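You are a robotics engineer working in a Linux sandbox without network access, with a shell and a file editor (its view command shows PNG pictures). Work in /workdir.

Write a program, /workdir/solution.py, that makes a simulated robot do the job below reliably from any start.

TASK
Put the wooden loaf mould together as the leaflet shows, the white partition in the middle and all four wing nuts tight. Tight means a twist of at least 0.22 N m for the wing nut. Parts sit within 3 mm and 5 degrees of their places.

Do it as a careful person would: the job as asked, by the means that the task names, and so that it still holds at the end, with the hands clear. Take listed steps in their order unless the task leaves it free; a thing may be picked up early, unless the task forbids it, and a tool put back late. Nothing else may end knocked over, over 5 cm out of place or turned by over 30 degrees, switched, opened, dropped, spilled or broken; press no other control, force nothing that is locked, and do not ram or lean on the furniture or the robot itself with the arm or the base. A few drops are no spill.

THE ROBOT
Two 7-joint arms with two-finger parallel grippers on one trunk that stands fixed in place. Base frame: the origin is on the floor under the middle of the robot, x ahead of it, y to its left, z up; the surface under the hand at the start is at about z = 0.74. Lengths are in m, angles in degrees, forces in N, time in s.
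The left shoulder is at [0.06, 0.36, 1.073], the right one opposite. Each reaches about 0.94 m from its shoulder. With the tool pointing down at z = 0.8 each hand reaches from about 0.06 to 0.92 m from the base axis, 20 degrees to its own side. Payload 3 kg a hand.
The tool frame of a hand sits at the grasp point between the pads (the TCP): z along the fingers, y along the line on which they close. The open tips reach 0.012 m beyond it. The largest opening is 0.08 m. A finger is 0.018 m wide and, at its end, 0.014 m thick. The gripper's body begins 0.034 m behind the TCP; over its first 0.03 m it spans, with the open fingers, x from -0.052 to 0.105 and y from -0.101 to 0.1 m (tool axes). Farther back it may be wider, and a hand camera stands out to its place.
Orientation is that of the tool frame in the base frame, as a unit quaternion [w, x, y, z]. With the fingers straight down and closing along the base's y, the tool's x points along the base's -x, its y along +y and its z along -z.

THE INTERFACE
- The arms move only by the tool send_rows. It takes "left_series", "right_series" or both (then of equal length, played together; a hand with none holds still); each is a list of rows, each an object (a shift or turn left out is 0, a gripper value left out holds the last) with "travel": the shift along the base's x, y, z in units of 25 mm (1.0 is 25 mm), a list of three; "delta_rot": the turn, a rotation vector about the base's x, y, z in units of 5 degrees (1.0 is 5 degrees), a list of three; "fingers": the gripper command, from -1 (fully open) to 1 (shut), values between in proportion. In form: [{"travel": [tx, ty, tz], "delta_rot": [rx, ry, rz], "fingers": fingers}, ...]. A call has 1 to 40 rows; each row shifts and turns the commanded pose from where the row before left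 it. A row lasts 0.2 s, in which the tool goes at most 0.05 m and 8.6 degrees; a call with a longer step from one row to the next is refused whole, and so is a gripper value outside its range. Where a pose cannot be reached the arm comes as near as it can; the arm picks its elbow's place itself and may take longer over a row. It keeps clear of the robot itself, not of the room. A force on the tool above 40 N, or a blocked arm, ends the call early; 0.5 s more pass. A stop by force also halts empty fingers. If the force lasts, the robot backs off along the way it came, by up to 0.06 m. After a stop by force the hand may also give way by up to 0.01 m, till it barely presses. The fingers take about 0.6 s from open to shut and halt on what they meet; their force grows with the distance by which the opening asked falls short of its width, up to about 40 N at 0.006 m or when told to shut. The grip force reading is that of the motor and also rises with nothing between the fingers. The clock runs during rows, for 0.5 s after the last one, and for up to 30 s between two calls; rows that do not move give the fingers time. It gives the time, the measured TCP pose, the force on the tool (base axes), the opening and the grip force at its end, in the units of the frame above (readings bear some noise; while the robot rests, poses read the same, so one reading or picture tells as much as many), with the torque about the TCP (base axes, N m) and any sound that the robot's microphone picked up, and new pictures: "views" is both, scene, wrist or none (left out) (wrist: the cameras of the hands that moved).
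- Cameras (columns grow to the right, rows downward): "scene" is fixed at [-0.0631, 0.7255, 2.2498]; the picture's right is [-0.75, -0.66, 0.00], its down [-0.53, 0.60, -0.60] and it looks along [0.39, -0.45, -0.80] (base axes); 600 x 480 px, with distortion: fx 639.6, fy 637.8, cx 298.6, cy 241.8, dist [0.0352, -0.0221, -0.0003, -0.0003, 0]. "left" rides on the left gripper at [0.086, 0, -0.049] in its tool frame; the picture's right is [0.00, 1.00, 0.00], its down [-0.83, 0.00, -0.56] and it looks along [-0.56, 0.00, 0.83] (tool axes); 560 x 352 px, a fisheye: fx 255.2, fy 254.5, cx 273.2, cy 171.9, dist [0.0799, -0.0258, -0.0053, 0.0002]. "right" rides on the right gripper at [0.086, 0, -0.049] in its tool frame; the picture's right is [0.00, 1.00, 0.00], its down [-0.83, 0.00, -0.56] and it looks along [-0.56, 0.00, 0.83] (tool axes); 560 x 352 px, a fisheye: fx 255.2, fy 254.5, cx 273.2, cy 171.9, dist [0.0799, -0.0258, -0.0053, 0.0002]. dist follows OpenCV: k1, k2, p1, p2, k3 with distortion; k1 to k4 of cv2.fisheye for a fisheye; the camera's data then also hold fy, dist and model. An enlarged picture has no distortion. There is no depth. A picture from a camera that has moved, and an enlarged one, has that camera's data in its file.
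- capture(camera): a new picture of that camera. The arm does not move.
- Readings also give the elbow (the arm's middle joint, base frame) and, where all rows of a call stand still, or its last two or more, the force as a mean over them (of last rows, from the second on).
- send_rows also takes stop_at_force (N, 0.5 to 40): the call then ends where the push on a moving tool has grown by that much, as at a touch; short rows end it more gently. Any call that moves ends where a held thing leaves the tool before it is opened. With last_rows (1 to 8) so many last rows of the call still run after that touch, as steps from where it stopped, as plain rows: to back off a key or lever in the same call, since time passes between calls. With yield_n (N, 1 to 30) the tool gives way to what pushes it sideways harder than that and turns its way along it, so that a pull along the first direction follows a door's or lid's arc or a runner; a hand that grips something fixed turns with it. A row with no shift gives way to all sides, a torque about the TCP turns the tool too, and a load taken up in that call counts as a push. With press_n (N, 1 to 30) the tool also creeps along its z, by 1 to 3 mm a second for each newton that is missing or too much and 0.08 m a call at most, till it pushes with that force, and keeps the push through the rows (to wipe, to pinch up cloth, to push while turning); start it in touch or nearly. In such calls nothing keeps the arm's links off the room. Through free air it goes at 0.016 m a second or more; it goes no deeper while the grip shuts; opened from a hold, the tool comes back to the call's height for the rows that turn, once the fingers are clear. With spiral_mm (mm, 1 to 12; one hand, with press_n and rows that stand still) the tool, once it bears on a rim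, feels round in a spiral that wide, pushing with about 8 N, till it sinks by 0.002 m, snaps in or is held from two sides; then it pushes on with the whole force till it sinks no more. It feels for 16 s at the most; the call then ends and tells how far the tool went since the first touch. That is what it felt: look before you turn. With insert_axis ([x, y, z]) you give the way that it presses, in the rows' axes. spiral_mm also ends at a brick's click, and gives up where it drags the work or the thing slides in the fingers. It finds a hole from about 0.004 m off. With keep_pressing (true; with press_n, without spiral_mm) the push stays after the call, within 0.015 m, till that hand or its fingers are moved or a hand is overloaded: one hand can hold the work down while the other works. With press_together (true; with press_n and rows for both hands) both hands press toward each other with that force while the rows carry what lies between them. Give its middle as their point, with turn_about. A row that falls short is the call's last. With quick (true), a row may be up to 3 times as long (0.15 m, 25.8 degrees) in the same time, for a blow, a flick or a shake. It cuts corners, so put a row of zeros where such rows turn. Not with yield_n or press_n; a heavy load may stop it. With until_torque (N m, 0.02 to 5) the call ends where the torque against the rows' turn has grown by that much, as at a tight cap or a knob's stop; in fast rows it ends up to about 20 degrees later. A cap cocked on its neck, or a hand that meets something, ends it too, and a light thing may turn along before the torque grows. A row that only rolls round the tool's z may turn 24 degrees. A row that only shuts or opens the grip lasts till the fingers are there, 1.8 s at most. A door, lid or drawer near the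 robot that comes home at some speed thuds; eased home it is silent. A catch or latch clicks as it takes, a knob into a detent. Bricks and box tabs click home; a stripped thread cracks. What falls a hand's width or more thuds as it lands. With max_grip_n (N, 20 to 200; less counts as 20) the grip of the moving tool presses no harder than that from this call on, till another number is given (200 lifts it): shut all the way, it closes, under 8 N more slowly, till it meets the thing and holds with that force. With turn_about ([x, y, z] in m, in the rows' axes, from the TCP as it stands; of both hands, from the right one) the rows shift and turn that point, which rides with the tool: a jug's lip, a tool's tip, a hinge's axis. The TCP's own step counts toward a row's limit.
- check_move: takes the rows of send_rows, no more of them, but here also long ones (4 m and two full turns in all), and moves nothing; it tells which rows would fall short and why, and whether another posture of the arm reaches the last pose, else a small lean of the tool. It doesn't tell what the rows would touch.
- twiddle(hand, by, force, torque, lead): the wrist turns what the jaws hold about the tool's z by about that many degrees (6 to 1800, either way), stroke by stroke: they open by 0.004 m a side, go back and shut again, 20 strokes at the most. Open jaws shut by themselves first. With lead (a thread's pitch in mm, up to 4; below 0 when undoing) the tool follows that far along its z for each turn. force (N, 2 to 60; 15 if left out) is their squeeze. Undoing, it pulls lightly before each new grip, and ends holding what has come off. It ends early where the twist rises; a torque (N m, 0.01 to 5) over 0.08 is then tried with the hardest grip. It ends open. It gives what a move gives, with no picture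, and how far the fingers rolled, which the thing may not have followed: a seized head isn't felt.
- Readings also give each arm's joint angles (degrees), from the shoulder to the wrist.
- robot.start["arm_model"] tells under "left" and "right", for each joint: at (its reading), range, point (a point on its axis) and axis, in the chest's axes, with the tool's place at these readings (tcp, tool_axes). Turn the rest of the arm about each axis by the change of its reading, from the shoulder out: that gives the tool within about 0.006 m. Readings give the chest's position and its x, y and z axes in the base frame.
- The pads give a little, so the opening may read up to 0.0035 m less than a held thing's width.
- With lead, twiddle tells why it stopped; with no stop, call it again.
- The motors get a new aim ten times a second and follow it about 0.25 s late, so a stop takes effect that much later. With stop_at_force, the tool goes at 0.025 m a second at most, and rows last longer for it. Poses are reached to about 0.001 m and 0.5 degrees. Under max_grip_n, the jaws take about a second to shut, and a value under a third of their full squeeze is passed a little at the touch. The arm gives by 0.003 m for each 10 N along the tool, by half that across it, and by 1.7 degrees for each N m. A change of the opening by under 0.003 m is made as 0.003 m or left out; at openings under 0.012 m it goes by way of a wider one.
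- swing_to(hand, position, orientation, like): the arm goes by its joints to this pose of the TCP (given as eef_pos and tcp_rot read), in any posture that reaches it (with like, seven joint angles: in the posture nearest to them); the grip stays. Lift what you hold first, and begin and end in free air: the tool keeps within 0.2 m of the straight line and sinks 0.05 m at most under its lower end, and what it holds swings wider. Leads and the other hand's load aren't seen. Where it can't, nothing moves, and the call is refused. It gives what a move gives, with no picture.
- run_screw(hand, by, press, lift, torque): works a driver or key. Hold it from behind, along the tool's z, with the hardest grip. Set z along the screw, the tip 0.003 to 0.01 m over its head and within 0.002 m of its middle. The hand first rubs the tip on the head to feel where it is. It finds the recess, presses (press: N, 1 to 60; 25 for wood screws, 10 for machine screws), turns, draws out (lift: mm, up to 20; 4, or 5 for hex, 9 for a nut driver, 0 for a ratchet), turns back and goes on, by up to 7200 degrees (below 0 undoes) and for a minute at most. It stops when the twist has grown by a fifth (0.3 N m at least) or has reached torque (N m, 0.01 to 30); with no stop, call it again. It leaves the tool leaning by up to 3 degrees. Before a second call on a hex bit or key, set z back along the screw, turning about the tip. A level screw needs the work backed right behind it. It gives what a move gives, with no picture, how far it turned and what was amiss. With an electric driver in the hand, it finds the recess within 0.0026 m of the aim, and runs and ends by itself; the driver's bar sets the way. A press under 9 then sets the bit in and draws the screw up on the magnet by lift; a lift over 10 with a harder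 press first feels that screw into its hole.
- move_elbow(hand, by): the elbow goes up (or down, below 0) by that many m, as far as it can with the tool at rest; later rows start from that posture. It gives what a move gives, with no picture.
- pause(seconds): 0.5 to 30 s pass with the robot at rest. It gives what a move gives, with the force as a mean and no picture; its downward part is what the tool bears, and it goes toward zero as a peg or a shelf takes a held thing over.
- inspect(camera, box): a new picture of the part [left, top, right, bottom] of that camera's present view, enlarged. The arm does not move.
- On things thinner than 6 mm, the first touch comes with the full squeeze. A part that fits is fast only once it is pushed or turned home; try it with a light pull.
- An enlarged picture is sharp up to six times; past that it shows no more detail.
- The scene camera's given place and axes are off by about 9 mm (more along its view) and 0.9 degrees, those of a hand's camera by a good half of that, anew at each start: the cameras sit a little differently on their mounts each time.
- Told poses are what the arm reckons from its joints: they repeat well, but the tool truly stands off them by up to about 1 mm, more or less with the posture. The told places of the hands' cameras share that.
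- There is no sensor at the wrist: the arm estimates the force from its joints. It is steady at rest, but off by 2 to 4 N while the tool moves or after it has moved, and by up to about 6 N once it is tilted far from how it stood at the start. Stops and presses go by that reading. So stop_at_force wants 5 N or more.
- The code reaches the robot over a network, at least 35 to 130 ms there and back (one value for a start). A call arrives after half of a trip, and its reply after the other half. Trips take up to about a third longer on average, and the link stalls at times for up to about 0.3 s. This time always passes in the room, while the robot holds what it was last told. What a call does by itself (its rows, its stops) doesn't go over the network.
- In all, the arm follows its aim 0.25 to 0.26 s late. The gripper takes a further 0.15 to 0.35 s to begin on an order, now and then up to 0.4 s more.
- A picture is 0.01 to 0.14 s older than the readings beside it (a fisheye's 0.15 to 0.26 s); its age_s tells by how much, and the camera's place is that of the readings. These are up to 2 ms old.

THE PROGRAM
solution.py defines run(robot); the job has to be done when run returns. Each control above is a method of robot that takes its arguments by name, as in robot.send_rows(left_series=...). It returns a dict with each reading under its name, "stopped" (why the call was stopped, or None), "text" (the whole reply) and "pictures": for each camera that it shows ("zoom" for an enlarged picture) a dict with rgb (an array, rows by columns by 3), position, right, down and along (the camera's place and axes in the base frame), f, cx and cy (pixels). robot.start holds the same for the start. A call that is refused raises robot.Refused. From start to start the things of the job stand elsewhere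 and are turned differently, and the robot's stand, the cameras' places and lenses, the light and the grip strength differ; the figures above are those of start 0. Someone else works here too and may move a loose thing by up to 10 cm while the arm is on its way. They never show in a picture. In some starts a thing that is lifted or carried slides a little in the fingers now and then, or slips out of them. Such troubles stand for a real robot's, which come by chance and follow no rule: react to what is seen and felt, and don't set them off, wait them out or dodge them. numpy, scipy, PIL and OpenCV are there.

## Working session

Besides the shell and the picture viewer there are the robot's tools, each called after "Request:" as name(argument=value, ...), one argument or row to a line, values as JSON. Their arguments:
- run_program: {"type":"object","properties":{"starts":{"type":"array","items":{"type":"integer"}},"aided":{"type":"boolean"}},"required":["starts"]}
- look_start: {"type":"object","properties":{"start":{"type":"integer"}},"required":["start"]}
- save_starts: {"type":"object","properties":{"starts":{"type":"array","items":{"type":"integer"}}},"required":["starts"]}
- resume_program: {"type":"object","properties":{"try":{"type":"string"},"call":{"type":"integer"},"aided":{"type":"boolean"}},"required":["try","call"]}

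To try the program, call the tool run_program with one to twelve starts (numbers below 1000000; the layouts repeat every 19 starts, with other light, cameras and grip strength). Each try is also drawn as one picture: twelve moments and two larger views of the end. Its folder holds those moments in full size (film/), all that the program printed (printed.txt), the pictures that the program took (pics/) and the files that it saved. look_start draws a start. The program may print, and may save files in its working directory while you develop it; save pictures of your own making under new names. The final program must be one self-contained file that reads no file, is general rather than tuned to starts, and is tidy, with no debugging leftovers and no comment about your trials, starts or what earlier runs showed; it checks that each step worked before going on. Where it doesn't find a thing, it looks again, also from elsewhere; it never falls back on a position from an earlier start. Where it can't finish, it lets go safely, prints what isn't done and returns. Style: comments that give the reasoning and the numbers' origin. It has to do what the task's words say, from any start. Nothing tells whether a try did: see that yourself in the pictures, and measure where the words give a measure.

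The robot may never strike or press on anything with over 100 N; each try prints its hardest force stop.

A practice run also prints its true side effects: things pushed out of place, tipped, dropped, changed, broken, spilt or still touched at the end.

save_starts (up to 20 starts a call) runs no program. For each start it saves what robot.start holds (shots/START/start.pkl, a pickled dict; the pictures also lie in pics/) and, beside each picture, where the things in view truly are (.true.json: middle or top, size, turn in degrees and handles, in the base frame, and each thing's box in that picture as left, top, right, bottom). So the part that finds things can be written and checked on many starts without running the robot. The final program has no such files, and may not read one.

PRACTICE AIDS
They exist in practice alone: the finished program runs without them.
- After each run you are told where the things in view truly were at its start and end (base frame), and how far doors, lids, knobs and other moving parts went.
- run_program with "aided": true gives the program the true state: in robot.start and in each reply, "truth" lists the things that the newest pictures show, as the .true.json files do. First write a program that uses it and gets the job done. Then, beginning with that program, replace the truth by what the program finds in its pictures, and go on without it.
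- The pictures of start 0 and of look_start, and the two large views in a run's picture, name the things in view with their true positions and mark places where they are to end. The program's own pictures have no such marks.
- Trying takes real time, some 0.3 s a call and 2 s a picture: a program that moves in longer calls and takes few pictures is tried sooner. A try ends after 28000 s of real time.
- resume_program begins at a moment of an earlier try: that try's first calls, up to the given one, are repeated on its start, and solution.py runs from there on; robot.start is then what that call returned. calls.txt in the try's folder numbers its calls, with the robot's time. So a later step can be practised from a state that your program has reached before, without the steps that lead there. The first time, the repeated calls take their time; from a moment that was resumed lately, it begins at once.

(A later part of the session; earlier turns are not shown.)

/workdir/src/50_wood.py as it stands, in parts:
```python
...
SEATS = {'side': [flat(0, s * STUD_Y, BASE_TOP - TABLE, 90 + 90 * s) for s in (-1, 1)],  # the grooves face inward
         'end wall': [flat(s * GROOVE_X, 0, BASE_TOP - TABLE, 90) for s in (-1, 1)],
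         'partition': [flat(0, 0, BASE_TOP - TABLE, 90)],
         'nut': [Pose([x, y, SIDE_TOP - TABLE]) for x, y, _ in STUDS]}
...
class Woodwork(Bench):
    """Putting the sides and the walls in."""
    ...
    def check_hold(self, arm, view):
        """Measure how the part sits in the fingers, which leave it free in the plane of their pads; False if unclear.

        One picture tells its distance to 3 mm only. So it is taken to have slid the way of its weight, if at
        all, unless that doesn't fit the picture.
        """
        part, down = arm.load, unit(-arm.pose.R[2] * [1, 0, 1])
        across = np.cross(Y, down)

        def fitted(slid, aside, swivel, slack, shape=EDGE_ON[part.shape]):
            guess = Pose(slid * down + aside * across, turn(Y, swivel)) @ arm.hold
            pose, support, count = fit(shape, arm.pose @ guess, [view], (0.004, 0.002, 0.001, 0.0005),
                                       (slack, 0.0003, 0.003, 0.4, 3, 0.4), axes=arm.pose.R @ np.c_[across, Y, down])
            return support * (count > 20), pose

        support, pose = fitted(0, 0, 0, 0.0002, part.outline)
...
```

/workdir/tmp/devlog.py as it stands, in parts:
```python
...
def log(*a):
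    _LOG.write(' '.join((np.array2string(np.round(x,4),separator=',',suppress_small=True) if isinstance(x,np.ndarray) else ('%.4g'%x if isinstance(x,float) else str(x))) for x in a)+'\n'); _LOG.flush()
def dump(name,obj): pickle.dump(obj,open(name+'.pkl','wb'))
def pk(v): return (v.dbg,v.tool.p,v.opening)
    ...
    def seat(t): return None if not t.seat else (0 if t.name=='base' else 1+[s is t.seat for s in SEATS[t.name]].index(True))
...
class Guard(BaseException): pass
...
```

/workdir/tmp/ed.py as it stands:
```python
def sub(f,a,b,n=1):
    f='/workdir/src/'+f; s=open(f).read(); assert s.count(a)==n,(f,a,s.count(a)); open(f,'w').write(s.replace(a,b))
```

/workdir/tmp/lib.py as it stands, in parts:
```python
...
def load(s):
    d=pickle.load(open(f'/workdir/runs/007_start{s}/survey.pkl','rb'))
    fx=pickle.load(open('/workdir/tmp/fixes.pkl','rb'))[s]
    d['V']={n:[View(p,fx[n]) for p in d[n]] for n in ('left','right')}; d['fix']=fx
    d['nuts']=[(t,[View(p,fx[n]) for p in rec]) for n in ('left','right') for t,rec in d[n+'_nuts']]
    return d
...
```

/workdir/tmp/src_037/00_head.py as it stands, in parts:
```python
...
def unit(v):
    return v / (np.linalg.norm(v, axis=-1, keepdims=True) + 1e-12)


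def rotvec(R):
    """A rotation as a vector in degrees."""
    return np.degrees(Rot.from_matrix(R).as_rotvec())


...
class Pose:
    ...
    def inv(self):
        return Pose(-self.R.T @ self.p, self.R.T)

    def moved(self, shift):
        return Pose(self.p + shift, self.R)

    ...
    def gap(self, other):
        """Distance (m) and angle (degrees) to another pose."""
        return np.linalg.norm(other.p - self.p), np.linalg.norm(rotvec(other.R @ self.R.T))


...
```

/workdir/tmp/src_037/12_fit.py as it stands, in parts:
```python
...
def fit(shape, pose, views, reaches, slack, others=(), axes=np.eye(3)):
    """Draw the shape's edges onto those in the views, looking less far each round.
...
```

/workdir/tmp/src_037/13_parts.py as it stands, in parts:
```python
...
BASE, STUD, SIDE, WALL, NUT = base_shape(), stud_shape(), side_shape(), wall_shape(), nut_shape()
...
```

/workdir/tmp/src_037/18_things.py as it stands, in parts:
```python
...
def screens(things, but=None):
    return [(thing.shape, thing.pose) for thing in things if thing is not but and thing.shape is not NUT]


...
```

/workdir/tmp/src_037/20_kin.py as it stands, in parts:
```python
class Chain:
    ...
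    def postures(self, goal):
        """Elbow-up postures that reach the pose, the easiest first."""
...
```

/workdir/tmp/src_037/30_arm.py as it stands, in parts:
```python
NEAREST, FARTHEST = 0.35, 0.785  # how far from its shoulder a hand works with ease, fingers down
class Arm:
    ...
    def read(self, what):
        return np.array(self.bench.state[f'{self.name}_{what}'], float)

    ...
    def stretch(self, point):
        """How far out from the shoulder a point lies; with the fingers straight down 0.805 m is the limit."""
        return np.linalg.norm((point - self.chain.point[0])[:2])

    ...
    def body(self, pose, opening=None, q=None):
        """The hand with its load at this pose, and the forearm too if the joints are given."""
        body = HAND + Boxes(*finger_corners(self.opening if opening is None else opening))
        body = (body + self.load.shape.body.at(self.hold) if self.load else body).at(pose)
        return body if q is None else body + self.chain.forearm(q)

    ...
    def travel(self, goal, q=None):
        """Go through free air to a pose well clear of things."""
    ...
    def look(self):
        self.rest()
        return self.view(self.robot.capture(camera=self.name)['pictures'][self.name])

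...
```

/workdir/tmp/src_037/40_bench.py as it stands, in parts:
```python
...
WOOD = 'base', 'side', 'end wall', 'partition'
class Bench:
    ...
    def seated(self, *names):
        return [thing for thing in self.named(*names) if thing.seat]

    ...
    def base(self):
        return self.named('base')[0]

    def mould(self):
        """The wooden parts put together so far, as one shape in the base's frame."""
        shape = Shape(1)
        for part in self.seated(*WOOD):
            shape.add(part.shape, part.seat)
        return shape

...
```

View /workdir/tmp/a.png

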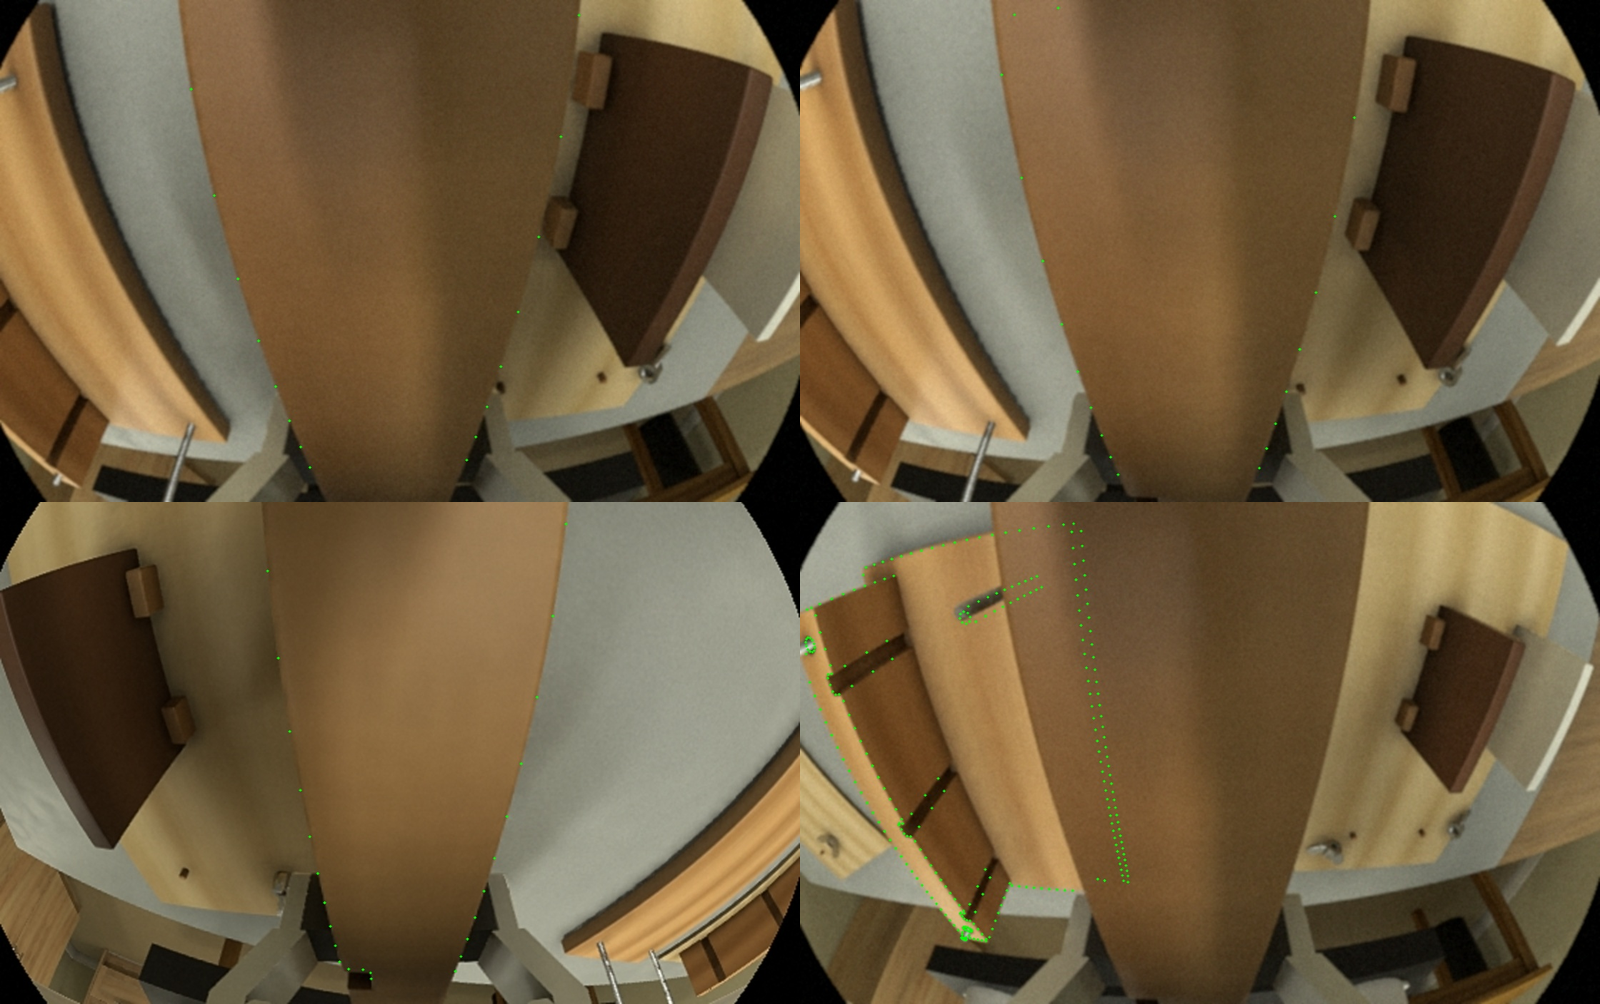

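```bash
cd /workdir && cat src/12_fit.py; sed -n 1,75p src/13_parts.py
```

```text
class Shape:
    """A thing as the edges that it shows and the convex solids that hide them."""
    def __init__(self, spacing, *corners):
        self.spacing, self.cones, self.solids = spacing, [], []
        self.body = Boxes(*corners)
        self.marks = np.zeros((0, 4, 3))  # point, tangent and the normals of the two faces that meet

    def edge(self, a, b, face, other=None, spacing=None):
        a, b = np.array(a, float), np.array(b, float)
        n = max(1, int(round(np.linalg.norm(b - a) / (spacing or self.spacing))))
        rest = [unit(b - a), face, face if other is None else other]
        self.marks = np.r_[self.marks, [[a + (b - a) * (i + 0.5) / n, *rest] for i in range(n)]]

    def ring(self, centre, radius, face, rim=False, n=16):
        """A level circle: a hole's mouth, or with rim a round body's edge."""
        for a in np.arange(n) * 2 * np.pi / n:
            out = np.array([np.cos(a), np.sin(a), 0])
            self.marks = np.r_[self.marks, [[centre + radius * out, np.cross(Z, out), face, out if rim else face]]]

    def solid(self, normals, points):
        normals = unit(np.array(normals, float))
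        self.solids.append((normals, (normals * points).sum(1)))

    def block(self, low, high):
        self.solid([X, Y, Z, -X, -Y, -Z], np.array([high] * 3 + [low] * 3, float))

    def box(self, low, high, skip=()):
        """A box with its twelve edges, less those between the pairs of faces in skip."""
        ends = np.array([low, high], float)
        for j, k in ((1, 2), (2, 0), (0, 1)):
            for u in (0, 1):
                for v in (0, 1):
                    if {'-+'[u] + 'xyz'[j], '-+'[v] + 'xyz'[k]} not in skip:
                        line = ends.copy()
                        line[:, j], line[:, k] = ends[u, j], ends[v, k]
                        self.edge(*line, np.eye(3)[j] * (2 * u - 1), np.eye(3)[k] * (2 * v - 1))
        self.block(low, high)

    def add(self, other, pose):
        """Take in another shape that stands upright at this pose."""
        self.marks = np.r_[self.marks, other.marks @ pose.R.T + np.outer([1, 0, 0, 0], pose.p)]
        self.cones += [(pose(foot), *sizes) for foot, *sizes in other.cones]
        self.solids += [(n @ pose.R.T, offsets + n @ pose.R.T @ pose.p) for n, offsets in other.solids]
        self.body += other.body.at(pose)

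    def hides(self, points, eye, margin):
        """Which points the solids, grown by margin, hide from the eye (all in the shape's frame)."""
        hidden = np.zeros(len(points), bool)
        for normals, offsets in self.solids:
            out, rate = points @ normals.T - offsets - margin, (eye - points) @ normals.T
            at = -out / np.where(np.abs(rate) < 1e-9, 1e-9, rate)
            enter = np.where(rate <= -1e-9, at, 0).max(1, initial=0)
            hidden |= enter < np.where(rate > -1e-9, at, 1).min(1, initial=1)
        return hidden

    def seen_from(self, eye):
        """Points and tangents of the edges that show from there, outlines of round parts included."""
        points, tangents, face, other = self.marks.transpose(1, 0, 2)
        sight = unit(eye - points)
        keep = ((face * sight).sum(1) > 0.03) | ((other * sight).sum(1) > 0.03)
        points, tangents = [points[keep]], [tangents[keep]]
        for foot, r0, height, r1, n in self.cones:
            d = eye - foot
            cosine = (r0 + (r1 - r0) * d[2] / height) / (np.hypot(d[0], d[1]) + 1e-9)
            if abs(cosine) < 0.95:
                for side in (-1, 1):
                    a = np.arctan2(d[1], d[0]) + side * np.arccos(cosine)
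                    out = np.array([np.cos(a), np.sin(a), 0])
                    run = (r1 - r0) * out + height * Z
                    points.append(foot + r0 * out + np.outer((np.arange(n) + 0.5) / n, run))
                    tangents.append(np.tile(unit(run), (n, 1)))
        points, tangents = np.concatenate(points), np.concatenate(tangents)
        keep = ~self.hides(points, eye, -0.0002) & (np.abs((tangents * unit(eye - points)).sum(1)) < 0.96)
        return points[keep], tangents[keep]


def finger_shape(opening):
    shape = Shape(0.002)
    for low, high in finger_corners(opening):
        shape.block(low, high)
    return shape


def in_the_open(view, points, others=(), fingers=True):
    """Which points the view shows, past the fingers and the other (shape, pose) pairs."""
    ok = view.inside(points)
    screens = list(others) + ([(finger_shape(view.opening), view.tool)] if fingers else [])
    for shape, pose in screens:
        back = pose.inv()
        ok &= ~shape.hides(back(points), back(view.p), 0.0006)
    return ok


def find_edges(view, points, tangents, reach):
    """Look across each expected edge, reach (m) either way, for a step in colour.

    Gives the found pixel, the edge's normal there, metres per pixel and the step's strength (0 to 1).
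    """
    uv = view.project(points)
    along = unit(view.project(points + 1e-4 * tangents) - uv)
    across = along[:, ::-1] * [1, -1]
    scale = np.linalg.norm(points - view.p, axis=1) / view.f[0]
    step = np.maximum(reach / scale / 8, 0.3)
    tones, blur = view.tones(np.median(step) * 0.9)
    offsets = np.arange(-10, 11)[:, None, None] * step[:, None, None, None] * across[:, None, None]
    spread = np.array([-1.5, 0, 1.5])[:, None] * blur * along[:, None, None]
    profile = sample(tones, uv[:, None, None] + offsets + spread).mean(2)
    rise = np.linalg.norm(profile[:, 2:] - profile[:, :-2], axis=2) / (2 * step[:, None]) * blur
    low, mid, high = rise[:, :-2], rise[:, 1:-1], rise[:, 2:]
    strength = mid ** 2 / (mid ** 2 + 0.04 ** 2) * ((mid >= low) & (mid > high))  # grain gives about 0.01
    k = (strength * mid ** 0.25 * np.exp(-(np.arange(-8, 9) / 8) ** 2)).argmax(1)
    low, mid, high, strength = (a[np.arange(len(k)), k] for a in (low, mid, high, strength))
    peak = (k - 8 + np.clip((low - high) / (2 * (low - 2 * mid + high) - 1e-9), -0.5, 0.5)) * step
    return uv + peak[:, None] * across, across, scale, strength


def edge_sightings(shape, pose, views, reach, others=(), fingers=True):
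    sightings = []
    for view in views:
        points, tangents = shape.seen_from(pose.inv()(view.p))
        keep = in_the_open(view, pose(points), others, fingers)
        if keep.sum() > 3:
            found = find_edges(view, pose(points[keep]), tangents[keep] @ pose.R.T, reach)
            sightings.append((view, points[keep], *found))
    return sightings


def edge_misses(sightings, pose):
    """How far (m) each expected edge lies off the found one."""
    return np.concatenate([((view.project(pose(points)) - uv) * across).sum(1) * scale
                           for view, points, uv, across, scale, _ in sightings])


def nudged(pose, change):
    return Pose(pose.p + change[:3], cv2.Rodrigues(np.array(change[3:], float))[0] @ pose.R)


def fit(shape, pose, views, reaches, slack, others=(), axes=np.eye(3)):
    """Draw the shape's edges onto those in the views, looking less far each round.

    slack: how far the pose may well be off, in m along and degrees about the axes.
    Gives the pose, the share of its edges that were found in place, and their number.
    """
    axes = np.kron(np.eye(2), axes)
    stiff = axes @ np.diag(np.r_[slack[:3], np.radians(slack[3:])] ** -2.0) @ axes.T
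    prior = pose
    for reach in reaches:
        sightings = edge_sightings(shape, pose, views, reach, others)
        if not sightings:
            return pose, 0.0, 0
        scale, strength = (np.concatenate([s[i] for s in sightings]) for i in (4, 5))
        noise = np.maximum(0.3 * reach, 0.6 * scale)
        miss = edge_misses(sightings, pose)
        J = np.array([edge_misses(sightings, nudged(pose, e * 1e-5)) - miss for e in np.eye(6)]).T / 1e-5
        off = np.r_[pose.p - prior.p, np.radians(rotvec(pose.R @ prior.R.T))]
        change = np.zeros(6)
        for _ in range(4):
            # Neighbouring points on an edge share their errors, so each counts as a third.
            weight = strength / (1 + ((miss + J @ change) / noise) ** 2) ** 2 / noise ** 2 / 3
            change = -np.linalg.solve(J.T @ (J * weight[:, None]) + stiff, J.T @ (weight * miss) + stiff @ off)
        pose = nudged(pose, change)
    agree = strength * np.exp(-((miss + J @ change) / (1.5 * noise)) ** 2)
    return pose, float(agree.mean()), len(agree)




# The parts, as measured in enlarged pictures (m). Each frame lies in the middle of the part's foot.
TABLE, BOARD, BASE_TOP, STUD_TOP = 0.74, 0.746, 0.757, 0.832
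HEIGHT, SIDE_HALF, WALL_HALF = 0.066, np.array([0.135, 0.012]), np.array([0.045, 0.005])
BASE_HALF, BOARD_HALF = np.array([0.145, 0.07]), np.array([0.155, 0.11])
SIDE_TOP = BASE_TOP + HEIGHT
STUD_X, STUD_Y, GROOVE_X = 0.118, 0.052, 0.096
STUDS = np.array([[x * STUD_X, y * STUD_Y, STUD_TOP - TABLE] for y in (-1, 1) for x in (-1, 1)])
FOOT = [{'-z', face} for face in ('-x', '+x', '-y', '+y')]  # a box's lowest edges, which are lost in its shadow


def base_shape():
    """The base's plank and its four M6 studs."""
    plank = [*-BASE_HALF, 0], [*BASE_HALF, BASE_TOP - TABLE]
    shape = Shape(0.008, plank, *[(top * [1, 1, 0] - 0.003 * (X + Y), top + 0.003 * (X + Y)) for top in STUDS])
    shape.box(*plank)
    for x, y, z in STUDS:
        shape.cones.append((np.array([x, y, BASE_TOP - TABLE + 0.001]), 0.003, STUD_TOP - BASE_TOP - 0.002, 0.003, 10))
        shape.ring([x, y, z], 0.0021, Z, n=8)
    return shape


def stud_shape():
    """What shows of a stud above a side; its frame lies in the stud's top."""
    shape = Shape(0.001)
    shape.cones.append((-0.0085 * Z, 0.003, 0.0072, 0.003, 8))
    shape.ring(0 * Z, 0.0021, Z, n=12)
    return shape


def side_shape():
    """A side; its grooves are in its +y face."""
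    shape = Shape(0.008, [(*-SIDE_HALF, 0), (*SIDE_HALF, HEIGHT)])
    (x, y), top, half, floor = SIDE_HALF, HEIGHT, 0.0055, SIDE_HALF[1] - 0.006
    shape.edge([-x, -y, top], [x, -y, top], Z, -Y)
    shape.block([-x, -y, 0], [x, floor, top])
    ends = [-x] + [g + s * half for g in (-GROOVE_X, 0, GROOVE_X) for s in (-1, 1)] + [x]
    for a, b in zip(ends[::2], ends[1::2]):
        shape.edge([a, y, top], [b, y, top], Z, Y)
        shape.block([a, 0, 0], [b, y, top])
    for a, b in zip(ends[1::2], ends[2::2]):
        shape.edge([a, floor, top], [b, floor, top], Z, Y, 0.004)
        for at, face in ((a, X), (b, -X)):
            shape.edge([at, floor, top], [at, y, top], Z, face, 0.003)
            shape.edge([at, y, 0.014], [at, y, top], Y, face, 0.016)
    for s in (-1, 1):
        shape.edge([s * x, -y, top], [s * x, y, top], Z, s * X, 0.004)
        shape.ring([s * STUD_X, 0, top - 0.0001], 0.0038, Z, n=12)
        for t in (-1, 1):
            shape.edge([s * x, t * y, 0], [s * x, t * y, top], s * X, t * Y)
    return shape


def wall_shape():
    """An end wall or the partition, with its length along x."""
    shape = Shape(0.005, [(*-WALL_HALF, 0), (*WALL_HALF, HEIGHT)])
    shape.box([*-WALL_HALF, 0], [*WALL_HALF, HEIGHT], FOOT)
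    return shape


def board_shape(slots, pegs):
    """A parts board: four cleats round each slot for a wall, and pegs for nuts; both given by their y."""
    top = BOARD - TABLE
    cleats = [np.sort([[x - 0.009, y + s * 0.0055, top], [x + 0.009, y + s * 0.0125, top + 0.012]], 0)
              for y in slots for x in (0.012, 0.068) for s in (-1, 1)]
    pins = [((-0.108, y - 0.003, top), (-0.102, y + 0.003, top + 0.009)) for y in pegs]
    shape = Shape(0.008, [(*-BOARD_HALF, 0), (*BOARD_HALF, top)], *cleats, *pins)
    for corners in cleats:
        shape.box(*corners, FOOT)
    for y in pegs:
        shape.cones.append((np.array([-0.105, y, top]), 0.0025, 0.008, 0.0025, 3))
    shape.box([*-BOARD_HALF, 0], [*BOARD_HALF, top], FOOT)
    return shape
```

```bash
cd /workdir && grep -n -B1 -A12 "EDGE_ON =" src/*.py | cut -c1-170; grep -n -A8 "def outline" src/*.py | cut -c1-170; echo; for f in runs/0{29,30,31,32,35,36,37}_*/log.txt; do p=$(grep -E "^   push" $f | awk '$2>4{printf "%s ",$2}'); [ -n "$p" ] && echo "$f: $p"; done; echo; echo sides: $(cat runs/0{35,36,37}_*/log.txt | grep -c "^side "); cat runs/0{29,30,35,36,37}_*/log.txt | grep -E "^   hold" | awk '{s=$(NF-2); op=$NF; k=(op>0.02&&op<0.03)?"side":"wall"; n[k]++; if(s<0.55) l[k]++} END{for(k in n) print k,n[k],l[k]}'; grep -H -c "slot (" runs/0{35,36,37}_*/log.txt | grep -v ":0"
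```

```text
src/13_parts.py-116-BASE, STUD, SIDE, WALL, NUT = base_shape(), stud_shape(), side_shape(), wall_shape(), nut_shape()
src/13_parts.py:117:WHOLE, EDGE_ON = {SIDE: all_round(SIDE), WALL: all_round(WALL)}, {SIDE: all_round(SIDE, 2), WALL: all_round(WALL, 5)}
src/13_parts.py-118-MIDDLE = HEIGHT / 2 * Z
src/13_parts.py-119-LUMP = Shape(1, [(-0.017, -0.017, 0), (0.017, 0.017, 0.02)])  # a nut not yet looked at closely
src/13_parts.py-120-BOARDS = [board_shape([0.03], [0.065, -0.005]), board_shape([-0.005, -0.075], [0.005, -0.065])]
src/13_parts.py-121-
src/13_parts.py-122-
src/18_things.py:17:    def outline(self):
src/18_things.py-18-        """The edges to look for in a side or wall."""
src/18_things.py-19-        return self.shape if tilt(self.pose) < 10 else WHOLE[self.shape]
src/18_things.py-20-
src/18_things.py-21-
src/18_things.py-22-def screens(things, but=None):
src/18_things.py-23-    return [(thing.shape, thing.pose) for thing in things if thing is not but and thing.shape is not NUT]
src/18_things.py-24-
src/18_things.py-25-

runs/030_start25/log.txt: 48.2 31.8 37.8 35.7 36.0 35.9 50.7 40.2 56.2 51.7 53.6 46.7 26.5 
runs/035_start211/log.txt: 16.0 
runs/036_start213/log.txt: 71.9 
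runs/037_start233/log.txt: 55.9 

sides: 74
side 146 
wall 364 8
```

```bash
cd /workdir && cat > tmp/edit1.py <<'E'
exec(open('/workdir/tmp/ed.py').read())
sub('50_wood.py',"""        One picture tells its distance to 3 mm only. So it is taken to have slid the way of its weight, if at
        all, unless that doesn't fit the picture.
""","""        One picture tells its distance to 3 mm only, and of a side it may show neither end. So the part is taken
        to have slid the way of its weight, if at all, unless another guess fits the picture clearly better.
""")
sub('50_wood.py',"""            return support * (count > 20), pose
""","""            return (support - 12 * abs(aside)) * (count > 12), pose  # a side shows about 20 points
""")
E
python tmp/edit1.py; cat > tmp/e64.py <<'E'
MAX_TROUBLES=2
_pn=Woodwork.put_side
def _pn2(self,arm,seat):
    outward = self.base.pose.R @ unit(seat.p * Y)
    over, room = (self.base.pose @ seat @ arm.hold.inv()).moved((0.081 + 0.015) * Z), self.room(arm)
    V=[]; ref=self.base.pose@seat
    def show(tag,views,slack=0.0007):
        arm.load.pose=arm.pose@arm.hold
        others=screens([t for t in self.things if t not in self.seated(*WOOD) and t is not arm.load])
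        return others
    for out,back in ((0.075,0.05),(0.075,0),(0,0),(-0.15,0.05)):
        pose=over.moved(out*outward+back*over.R[:,0])
        if arm.stretch(pose.p)<FARTHEST and arm.chain.postures(pose) and arm.body(pose).gap(room)>0.015:
            arm.travel(pose); v=arm.look(); V.append((out,back,v,arm.pose@arm.hold))
            others=[(SIDE,arm.pose@arm.hold)]
            p,s,c=fit(self.mould(),self.base.pose,[v],(0.006,0.003,0.0015,0.001),(0.005,0.005,0.0007,0.1,0.1,2),others)
            d=(p@seat).p-ref.p
            log('VIEW',arm.name,out,back,'along %.1f out %.1f z %.1f yaw %.2f'%(d@self.base.pose.R[:,0]*1000,d@outward*1000,d[2]*1000,rotvec(p.R@self.base.pose.R.T)[2]),s,c)
    dump('sv%d'%len(self.seated('side')),dict(views=[(o,b,pk(v),arm.fix,h.p,h.R) for o,b,v,h in V],base=(self.base.pose.p,self.base.pose.R),seats=[SEATS['side'].index(t.seat) for t in self.seated('side')],seat=SEATS['side'].index(seat)))
    _ph=self.push_home
    def ph(arm,goal,*a):
        d=(goal@arm.hold).p-ref.p; log('AIM along %.1f out %.1f z %.1f'%(d@self.base.pose.R[:,0]*1000,d@outward*1000,d[2]*1000))
        r=_ph(arm,goal,*a)
        if r:
            # feel the play across: the base slides once the play is used up
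            p=arm.pose@arm.hold; d=p.p-ref.p; log('IN along %.1f out %.1f z %.1f yaw %.2f'%(d@self.base.pose.R[:,0]*1000,d@outward*1000,d[2]*1000,rotvec(p.R@ref.R.T)[2]))
        return r
    self.push_home=ph
    try: _pn(self,arm,seat)
    finally: del self.push_home
    if len(self.seated('side'))==2: raise Guard('sides done')
Woodwork.put_side=_pn2
E
tmp/mk.sh tmp/e64.py
```

```text
(no output)
```

Request:
run_program(
  starts=[2417,213,11340,232],
  aided=true,
)

```text
start 2417: the program ran to its end; ended at 221 s after 141 calls; force stops 0; side effects: none; picture: runs/040_start2417/film.png
truly, at the start (base frame, m): studded base board middle [0.521, -0.084, 0.786], turned 3.0 degrees; grooved side middle [0.447, 0.201, 0.779], turned -97.0 degrees; end wall middle [0.546, 0.231, 0.779], turned -101.0 degrees; grooved side middle [0.48, -0.268, 0.779], turned -6.0 degrees; end wall middle [0.511, -0.349, 0.779], turned -96.0 degrees; loaf partition middle [0.504, -0.418, 0.779], turned -96.0 degrees; wing nut middle [0.583, 0.191, 0.752], turned 23.0 degrees; wing nut middle [0.639, 0.266, 0.752], turned -80.0 degrees; wing nut middle [0.388, -0.308, 0.752], turned -6.0 degrees; wing nut middle [0.405, -0.43, 0.752], turned -98.0 degrees; loaf mould leaflet middle [0.801, 0.065, 0.873], turned -94.0 degrees; right mould parts board middle [0.472, -0.339, 0.749], turned -96.0 degrees; left mould parts board middle [0.501, 0.21, 0.749], turned -101.0 degrees
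truly, at the end (base frame, m): studded base board middle [0.481, -0.085, 0.786], turned 2.0 degrees; grooved side middle [0.479, -0.033, 0.79], turned -178.0 degrees; end wall middle [0.546, 0.231, 0.779], turned -101.0 degrees; grooved side middle [0.482, -0.137, 0.79], turned 3.0 degrees; end wall middle [0.511, -0.349, 0.779], turned -96.0 degrees; loaf partition middle [0.504, -0.418, 0.779], turned -96.0 degrees; wing nut middle [0.585, 0.191, 0.752], turned 23.0 degrees; wing nut middle [0.639, 0.267, 0.752], turned -80.0 degrees; wing nut middle [0.388, -0.308, 0.752], turned -6.0 degrees; wing nut middle [0.405, -0.43, 0.752], turned -98.0 degrees; left mould parts board middle [0.501, 0.21, 0.749], turned -101.0 degrees; loaf mould leaflet middle [0.801, 0.065, 0.873], turned -94.0 degrees; right mould parts board middle [0.472, -0.339, 0.749], turned -96.0 degrees

start 213: the program ran to its end; ended at 224 s after 141 calls; force stops 0; side effects: none; picture: runs/040_start213/film.png
truly, at the start (base frame, m): studded base board middle [0.521, -0.084, 0.786], turned 3.0 degrees; grooved side middle [0.447, 0.201, 0.779], turned -97.0 degrees; end wall middle [0.546, 0.231, 0.779], turned -101.0 degrees; grooved side middle [0.48, -0.268, 0.779], turned -6.0 degrees; end wall middle [0.511, -0.349, 0.779], turned -96.0 degrees; loaf partition middle [0.504, -0.418, 0.779], turned -96.0 degrees; wing nut middle [0.583, 0.191, 0.752], turned 23.0 degrees; wing nut middle [0.639, 0.266, 0.752], turned -80.0 degrees; wing nut middle [0.388, -0.308, 0.752], turned -6.0 degrees; wing nut middle [0.405, -0.43, 0.752], turned -98.0 degrees; right mould parts board middle [0.472, -0.339, 0.749], turned -96.0 degrees; loaf mould leaflet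 middle [0.801, 0.065, 0.873], turned -94.0 degrees; left mould parts board middle [0.501, 0.21, 0.749], turned -101.0 degrees
truly, at the end (base frame, m): studded base board middle [0.48, -0.084, 0.786], turned 3.0 degrees; grooved side middle [0.477, -0.031, 0.79], turned -177.0 degrees; end wall middle [0.546, 0.231, 0.779], turned -101.0 degrees; grooved side middle [0.481, -0.136, 0.79], turned 3.0 degrees; end wall middle [0.511, -0.349, 0.779], turned -96.0 degrees; loaf partition middle [0.504, -0.418, 0.779], turned -96.0 degrees; wing nut middle [0.585, 0.191, 0.752], turned 23.0 degrees; wing nut middle [0.639, 0.267, 0.752], turned -80.0 degrees; wing nut middle [0.388, -0.308, 0.752], turned -6.0 degrees; wing nut middle [0.405, -0.43, 0.752], turned -98.0 degrees; left mould parts board middle [0.501, 0.21, 0.749], turned -101.0 degrees; loaf mould leaflet middle [0.801, 0.065, 0.873], turned -94.0 degrees; right mould parts board middle [0.472, -0.339, 0.749], turned -96.0 degrees

start 11340: the program ran to its end; ended at 227 s after 140 calls; force stops 0; side effects: none; picture: runs/040_start11340/film.png
truly, at the start (base frame, m): studded base board middle [0.68, 0.014, 0.786], turned 173.0 degrees; grooved side middle [0.685, 0.323, 0.779], turned 23.0 degrees; end wall middle [0.682, 0.432, 0.779], turned -67.0 degrees; grooved side middle [0.661, -0.175, 0.779], turned -8.0 degrees; end wall middle [0.69, -0.257, 0.779], turned -98.0 degrees; loaf partition middle [0.68, -0.326, 0.779], turned -98.0 degrees; wing nut middle [0.563, 0.343, 0.756], turned 13.0 degrees; wing nut middle [0.764, 0.463, 0.752], turned 3.0 degrees; wing nut middle [0.534, -0.206, 0.752], turned -118.0 degrees; wing nut middle [0.539, -0.334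, 0.752], turned -9.0 degrees; right mould parts board middle [0.651, -0.246, 0.749], turned -98.0 degrees; left mould parts board middle [0.657, 0.389, 0.749], turned -67.0 degrees
truly, at the end (base frame, m): studded base board middle [0.653, 0.025, 0.786], turned 174.0 degrees; grooved side middle [0.657, 0.077, 0.79], turned 174.0 degrees; end wall middle [0.682, 0.432, 0.779], turned -67.0 degrees; grooved side middle [0.647, -0.027, 0.79], turned -5.0 degrees; end wall middle [0.69, -0.257, 0.779], turned -98.0 degrees; loaf partition middle [0.68, -0.326, 0.779], turned -98.0 degrees; wing nut middle [0.563, 0.343, 0.756], turned 13.0 degrees; wing nut middle [0.765, 0.463, 0.752], turned 3.0 degrees; wing nut middle [0.534, -0.205, 0.752], turned -118.0 degrees; wing nut middle [0.539, -0.334, 0.752], turned -9.0 degrees; right mould parts board middle [0.651, -0.246, 0.749], turned -98.0 degrees; loaf mould leaflet middle [0.971, 0.093, 0.873], turned -86.0 degrees; left mould parts board middle [0.657, 0.389, 0.749], turned -67.0 degrees

start 232: the program ran to its end; ended at 214 s after 141 calls; force stops 0; side effects: none; picture: runs/040_start232/film.png
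truly, at the start (base frame, m): studded base board middle [0.521, -0.084, 0.786], turned 3.0 degrees; grooved side middle [0.447, 0.201, 0.779], turned -97.0 degrees; end wall middle [0.546, 0.231, 0.779], turned -101.0 degrees; grooved side middle [0.479, -0.268, 0.779], turned -6.0 degrees; end wall middle [0.511, -0.349, 0.779], turned -96.0 degrees; loaf partition middle [0.503, -0.418, 0.779], turned -96.0 degrees; wing nut middle [0.584, 0.19, 0.752], turned 23.0 degrees; wing nut middle [0.639, 0.266, 0.752], turned -80.0 degrees; wing nut middle [0.388, -0.308, 0.752], turned -6.0 degrees; wing nut middle [0.405, -0.43, 0.752], turned -98.0 degrees; loaf mould leaflet middle [0.801, 0.065, 0.873], turned -94.0 degrees; right mould parts board middle [0.472, -0.34, 0.749], turned -96.0 degrees; left mould parts board middle [0.501, 0.209, 0.749], turned -101.0 degrees
truly, at the end (base frame, m): studded base board middle [0.481, -0.087, 0.786], turned 2.0 degrees; grooved side middle [0.479, -0.034, 0.79], turned -178.0 degrees; end wall middle [0.546, 0.231, 0.779], turned -101.0 degrees; grooved side middle [0.482, -0.139, 0.79], turned 3.0 degrees; end wall middle [0.511, -0.349, 0.779], turned -96.0 degrees; loaf partition middle [0.503, -0.418, 0.779], turned -96.0 degrees; wing nut middle [0.585, 0.191, 0.752], turned 23.0 degrees; wing nut middle [0.639, 0.267, 0.752], turned -80.0 degrees; wing nut middle [0.388, -0.308, 0.752], turned -6.0 degrees; wing nut middle [0.405, -0.43, 0.752], turned -98.0 degrees; left mould parts board middle [0.501, 0.209, 0.749], turned -101.0 degrees; right mould parts board middle [0.472, -0.34, 0.749], turned -96.0 degrees; loaf mould leaflet middle [0.801, 0.065, 0.873], turned -94.0 degrees
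```

```bash
cd /workdir; grep -E "^VIEW|^AIM|^IN|push" runs/040_*/log.txt | cut -c1-260
```

```text
runs/040_start11340/log.txt:VIEW left 0.075 0.05 along 0.9 out 0.0 z 0.2 yaw 0.12 0.7056 147
runs/040_start11340/log.txt:VIEW left 0.075 0 along -0.2 out -0.4 z -0.2 yaw -0.12 0.72 111
runs/040_start11340/log.txt:VIEW left 0 0 along 0.5 out -0.3 z 0.0 yaw -0.13 0.7572 66
runs/040_start11340/log.txt:VIEW left -0.15 0.05 along 0.8 out -1.3 z 0.2 yaw -0.11 0.652 110
runs/040_start11340/log.txt:AIM along 0.9 out -0.0 z 0.1
runs/040_start11340/log.txt:   push 0.6 t=155.0 [0.6864,0.0655,0.8111] F [-1. , 0.3,-1.5] T [-0.22,-0.07, 0.07] op 0.0238 q7 10 stopped in row 18 (l
runs/040_start11340/log.txt:IN along -0.1 out 0.1 z 0.7 yaw 0.00
runs/040_start11340/log.txt:VIEW right 0.075 0.05 along 0.7 out -2.1 z 0.6 yaw 0.03 0.6425 181
runs/040_start11340/log.txt:VIEW right 0.075 0 along 0.8 out -1.5 z 0.5 yaw -0.05 0.7036 133
runs/040_start11340/log.txt:VIEW right 0 0 along 1.0 out -1.3 z 0.8 yaw -0.05 0.7613 127
runs/040_start11340/log.txt:AIM along 0.8 out -2.2 z 0.6
runs/040_start11340/log.txt:   push 1.1 t=223.7 [ 0.6469,-0.0252, 0.8098] F [ 0.9,-0.7,-3.3] T [ 0.27,-0.09, 0.04] op 0.0238 q7 -163 stopped in row 18 (r
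runs/040_start11340/log.txt:IN along 1.0 out -1.4 z 1.7 yaw 0.12
runs/040_start213/log.txt:VIEW right 0.075 0.05 along -0.1 out -0.9 z -0.6 yaw -0.04 0.73 222
runs/040_start213/log.txt:VIEW right 0.075 0 along -0.0 out -0.5 z -0.6 yaw 0.03 0.6601 190
runs/040_start213/log.txt:VIEW right 0 0 along 0.5 out 0.2 z -0.0 yaw -0.13 0.7482 70
runs/040_start213/log.txt:VIEW right -0.15 0.05 along -0.1 out 0.0 z 0.1 yaw -0.20 0.6319 118
runs/040_start213/log.txt:AIM along -0.4 out -0.9 z -0.5
runs/040_start213/log.txt:   push 1.6 t=148.4 [ 0.5229,-0.1352, 0.8099] F [-0.5,-0.3,-0.4] T [ 0.07,-0.06, 0.01] op 0.0240 q7 -150 stopped in row 18 (r
runs/040_start213/log.txt:IN along 0.1 out -0.6 z 1.1 yaw -0.05
runs/040_start213/log.txt:VIEW left 0.075 0.05 along 1.9 out -0.3 z 0.4 yaw -0.30 0.7032 221
runs/040_start213/log.txt:VIEW left 0.075 0 along 1.2 out -0.3 z 0.2 yaw -0.15 0.7796 151
runs/040_start213/log.txt:VIEW left 0 0 along 1.0 out -0.3 z 0.2 yaw -0.08 0.8022 133
runs/040_start213/log.txt:VIEW left -0.15 0.05 along 2.2 out 1.1 z -0.6 yaw -0.01 0.6467 208
runs/040_start213/log.txt:AIM along 2.1 out -0.5 z 0.2
runs/040_start213/log.txt:   push 0.6 t=220.4 [ 0.4769,-0.032 , 0.8104] F [ 0. , 0.3,-2.4] T [-0.08, 0.17, 0.02] op 0.0240 q7 -132 stopped in row 18 (l
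runs/040_start213/log.txt:IN along 2.1 out -0.3 z 0.9 yaw -0.30
runs/040_start232/log.txt:VIEW right 0.075 0.05 along 0.1 out 0.3 z -0.1 yaw 0.00 0.6716 154
runs/040_start232/log.txt:VIEW right 0.075 0 along 0.6 out -0.1 z -0.2 yaw 0.26 0.6836 117
runs/040_start232/log.txt:VIEW right 0 0 along -0.9 out 0.2 z 0.0 yaw 0.03 0.7462 67
runs/040_start232/log.txt:VIEW right -0.15 0.05 along 0.3 out -0.2 z 0.5 yaw 0.15 0.7006 106
runs/040_start232/log.txt:AIM along 0.4 out -0.2 z -0.1
runs/040_start232/log.txt:   push 1.0 t=141.9 [ 0.5245,-0.1362, 0.8101] F [ 0.3,-1. ,-1.6] T [-0.07, 0.14, 0.29] op 0.0241 q7 29 stopped in row 18 (r
runs/040_start232/log.txt:IN along 0.8 out -0.5 z 0.8 yaw 0.22
runs/040_start232/log.txt:VIEW left 0.075 0.05 along -1.2 out -0.9 z 0.5 yaw -0.42 0.6327 230
runs/040_start232/log.txt:VIEW left 0.075 0 along -2.5 out -0.7 z 0.9 yaw 0.00 0.713 167
runs/040_start232/log.txt:VIEW left 0 0 along -2.3 out -0.3 z 0.6 yaw 0.03 0.7561 136
runs/040_start232/log.txt:VIEW left -0.15 0.05 along -0.6 out 0.8 z -0.5 yaw -0.36 0.6551 152
runs/040_start232/log.txt:AIM along -1.0 out -0.8 z 0.8
runs/040_start232/log.txt:   push 0.3 t=210.4 [ 0.4787,-0.0357, 0.81  ] F [-0.1, 0.5,-3.8] T [-0.11,-0.11, 0.1 ] op 0.0241 q7 -131 stopped in row 18 (l
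runs/040_start232/log.txt:IN along -0.8 out -0.8 z 1.1 yaw -0.24
runs/040_start2417/log.txt:VIEW right 0.075 0.05 along -0.1 out -1.1 z -0.3 yaw 0.19 0.6549 190
runs/040_start2417/log.txt:VIEW right 0.075 0 along -0.0 out -0.7 z -0.2 yaw 0.21 0.6625 154
runs/040_start2417/log.txt:VIEW right 0 0 along -0.3 out 0.0 z 0.1 yaw 0.25 0.6748 69
runs/040_start2417/log.txt:VIEW right -0.15 0.05 along -0.2 out -1.1 z 0.1 yaw 0.23 0.6835 114
runs/040_start2417/log.txt:AIM along 0.2 out -1.3 z -0.2
runs/040_start2417/log.txt:   push 1.1 t=146.0 [ 0.5253,-0.1351, 0.8104] F [-0.5,-1.1,-0.5] T [ 0.06,-0.08,-0.11] op 0.0241 q7 30 stopped in row 18 (r
runs/040_start2417/log.txt:IN along 0.9 out -1.3 z 0.9 yaw 0.04
runs/040_start2417/log.txt:VIEW left 0.075 0.05 along -0.1 out -1.2 z 0.8 yaw -0.42 0.5825 211
runs/040_start2417/log.txt:VIEW left 0.075 0 along -1.5 out -1.4 z 0.7 yaw -0.26 0.6496 141
runs/040_start2417/log.txt:VIEW left 0 0 along -1.6 out -0.9 z 0.6 yaw 0.01 0.6846 130
runs/040_start2417/log.txt:VIEW left -0.15 0.05 along 0.4 out -0.7 z -0.3 yaw -0.57 0.6247 127
runs/040_start2417/log.txt:AIM along -0.3 out -1.2 z 1.0
runs/040_start2417/log.txt:   push 0.3 t=217.3 [ 0.4793,-0.0337, 0.8105] F [-2.3,-0.8,-3.5] T [ 0.05,-0.25, 0.14] op 0.0241 q7 -132 stopped in row 18 (l
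runs/040_start2417/log.txt:IN along 0.3 out -1.3 z 1.2 yaw -0.57
```

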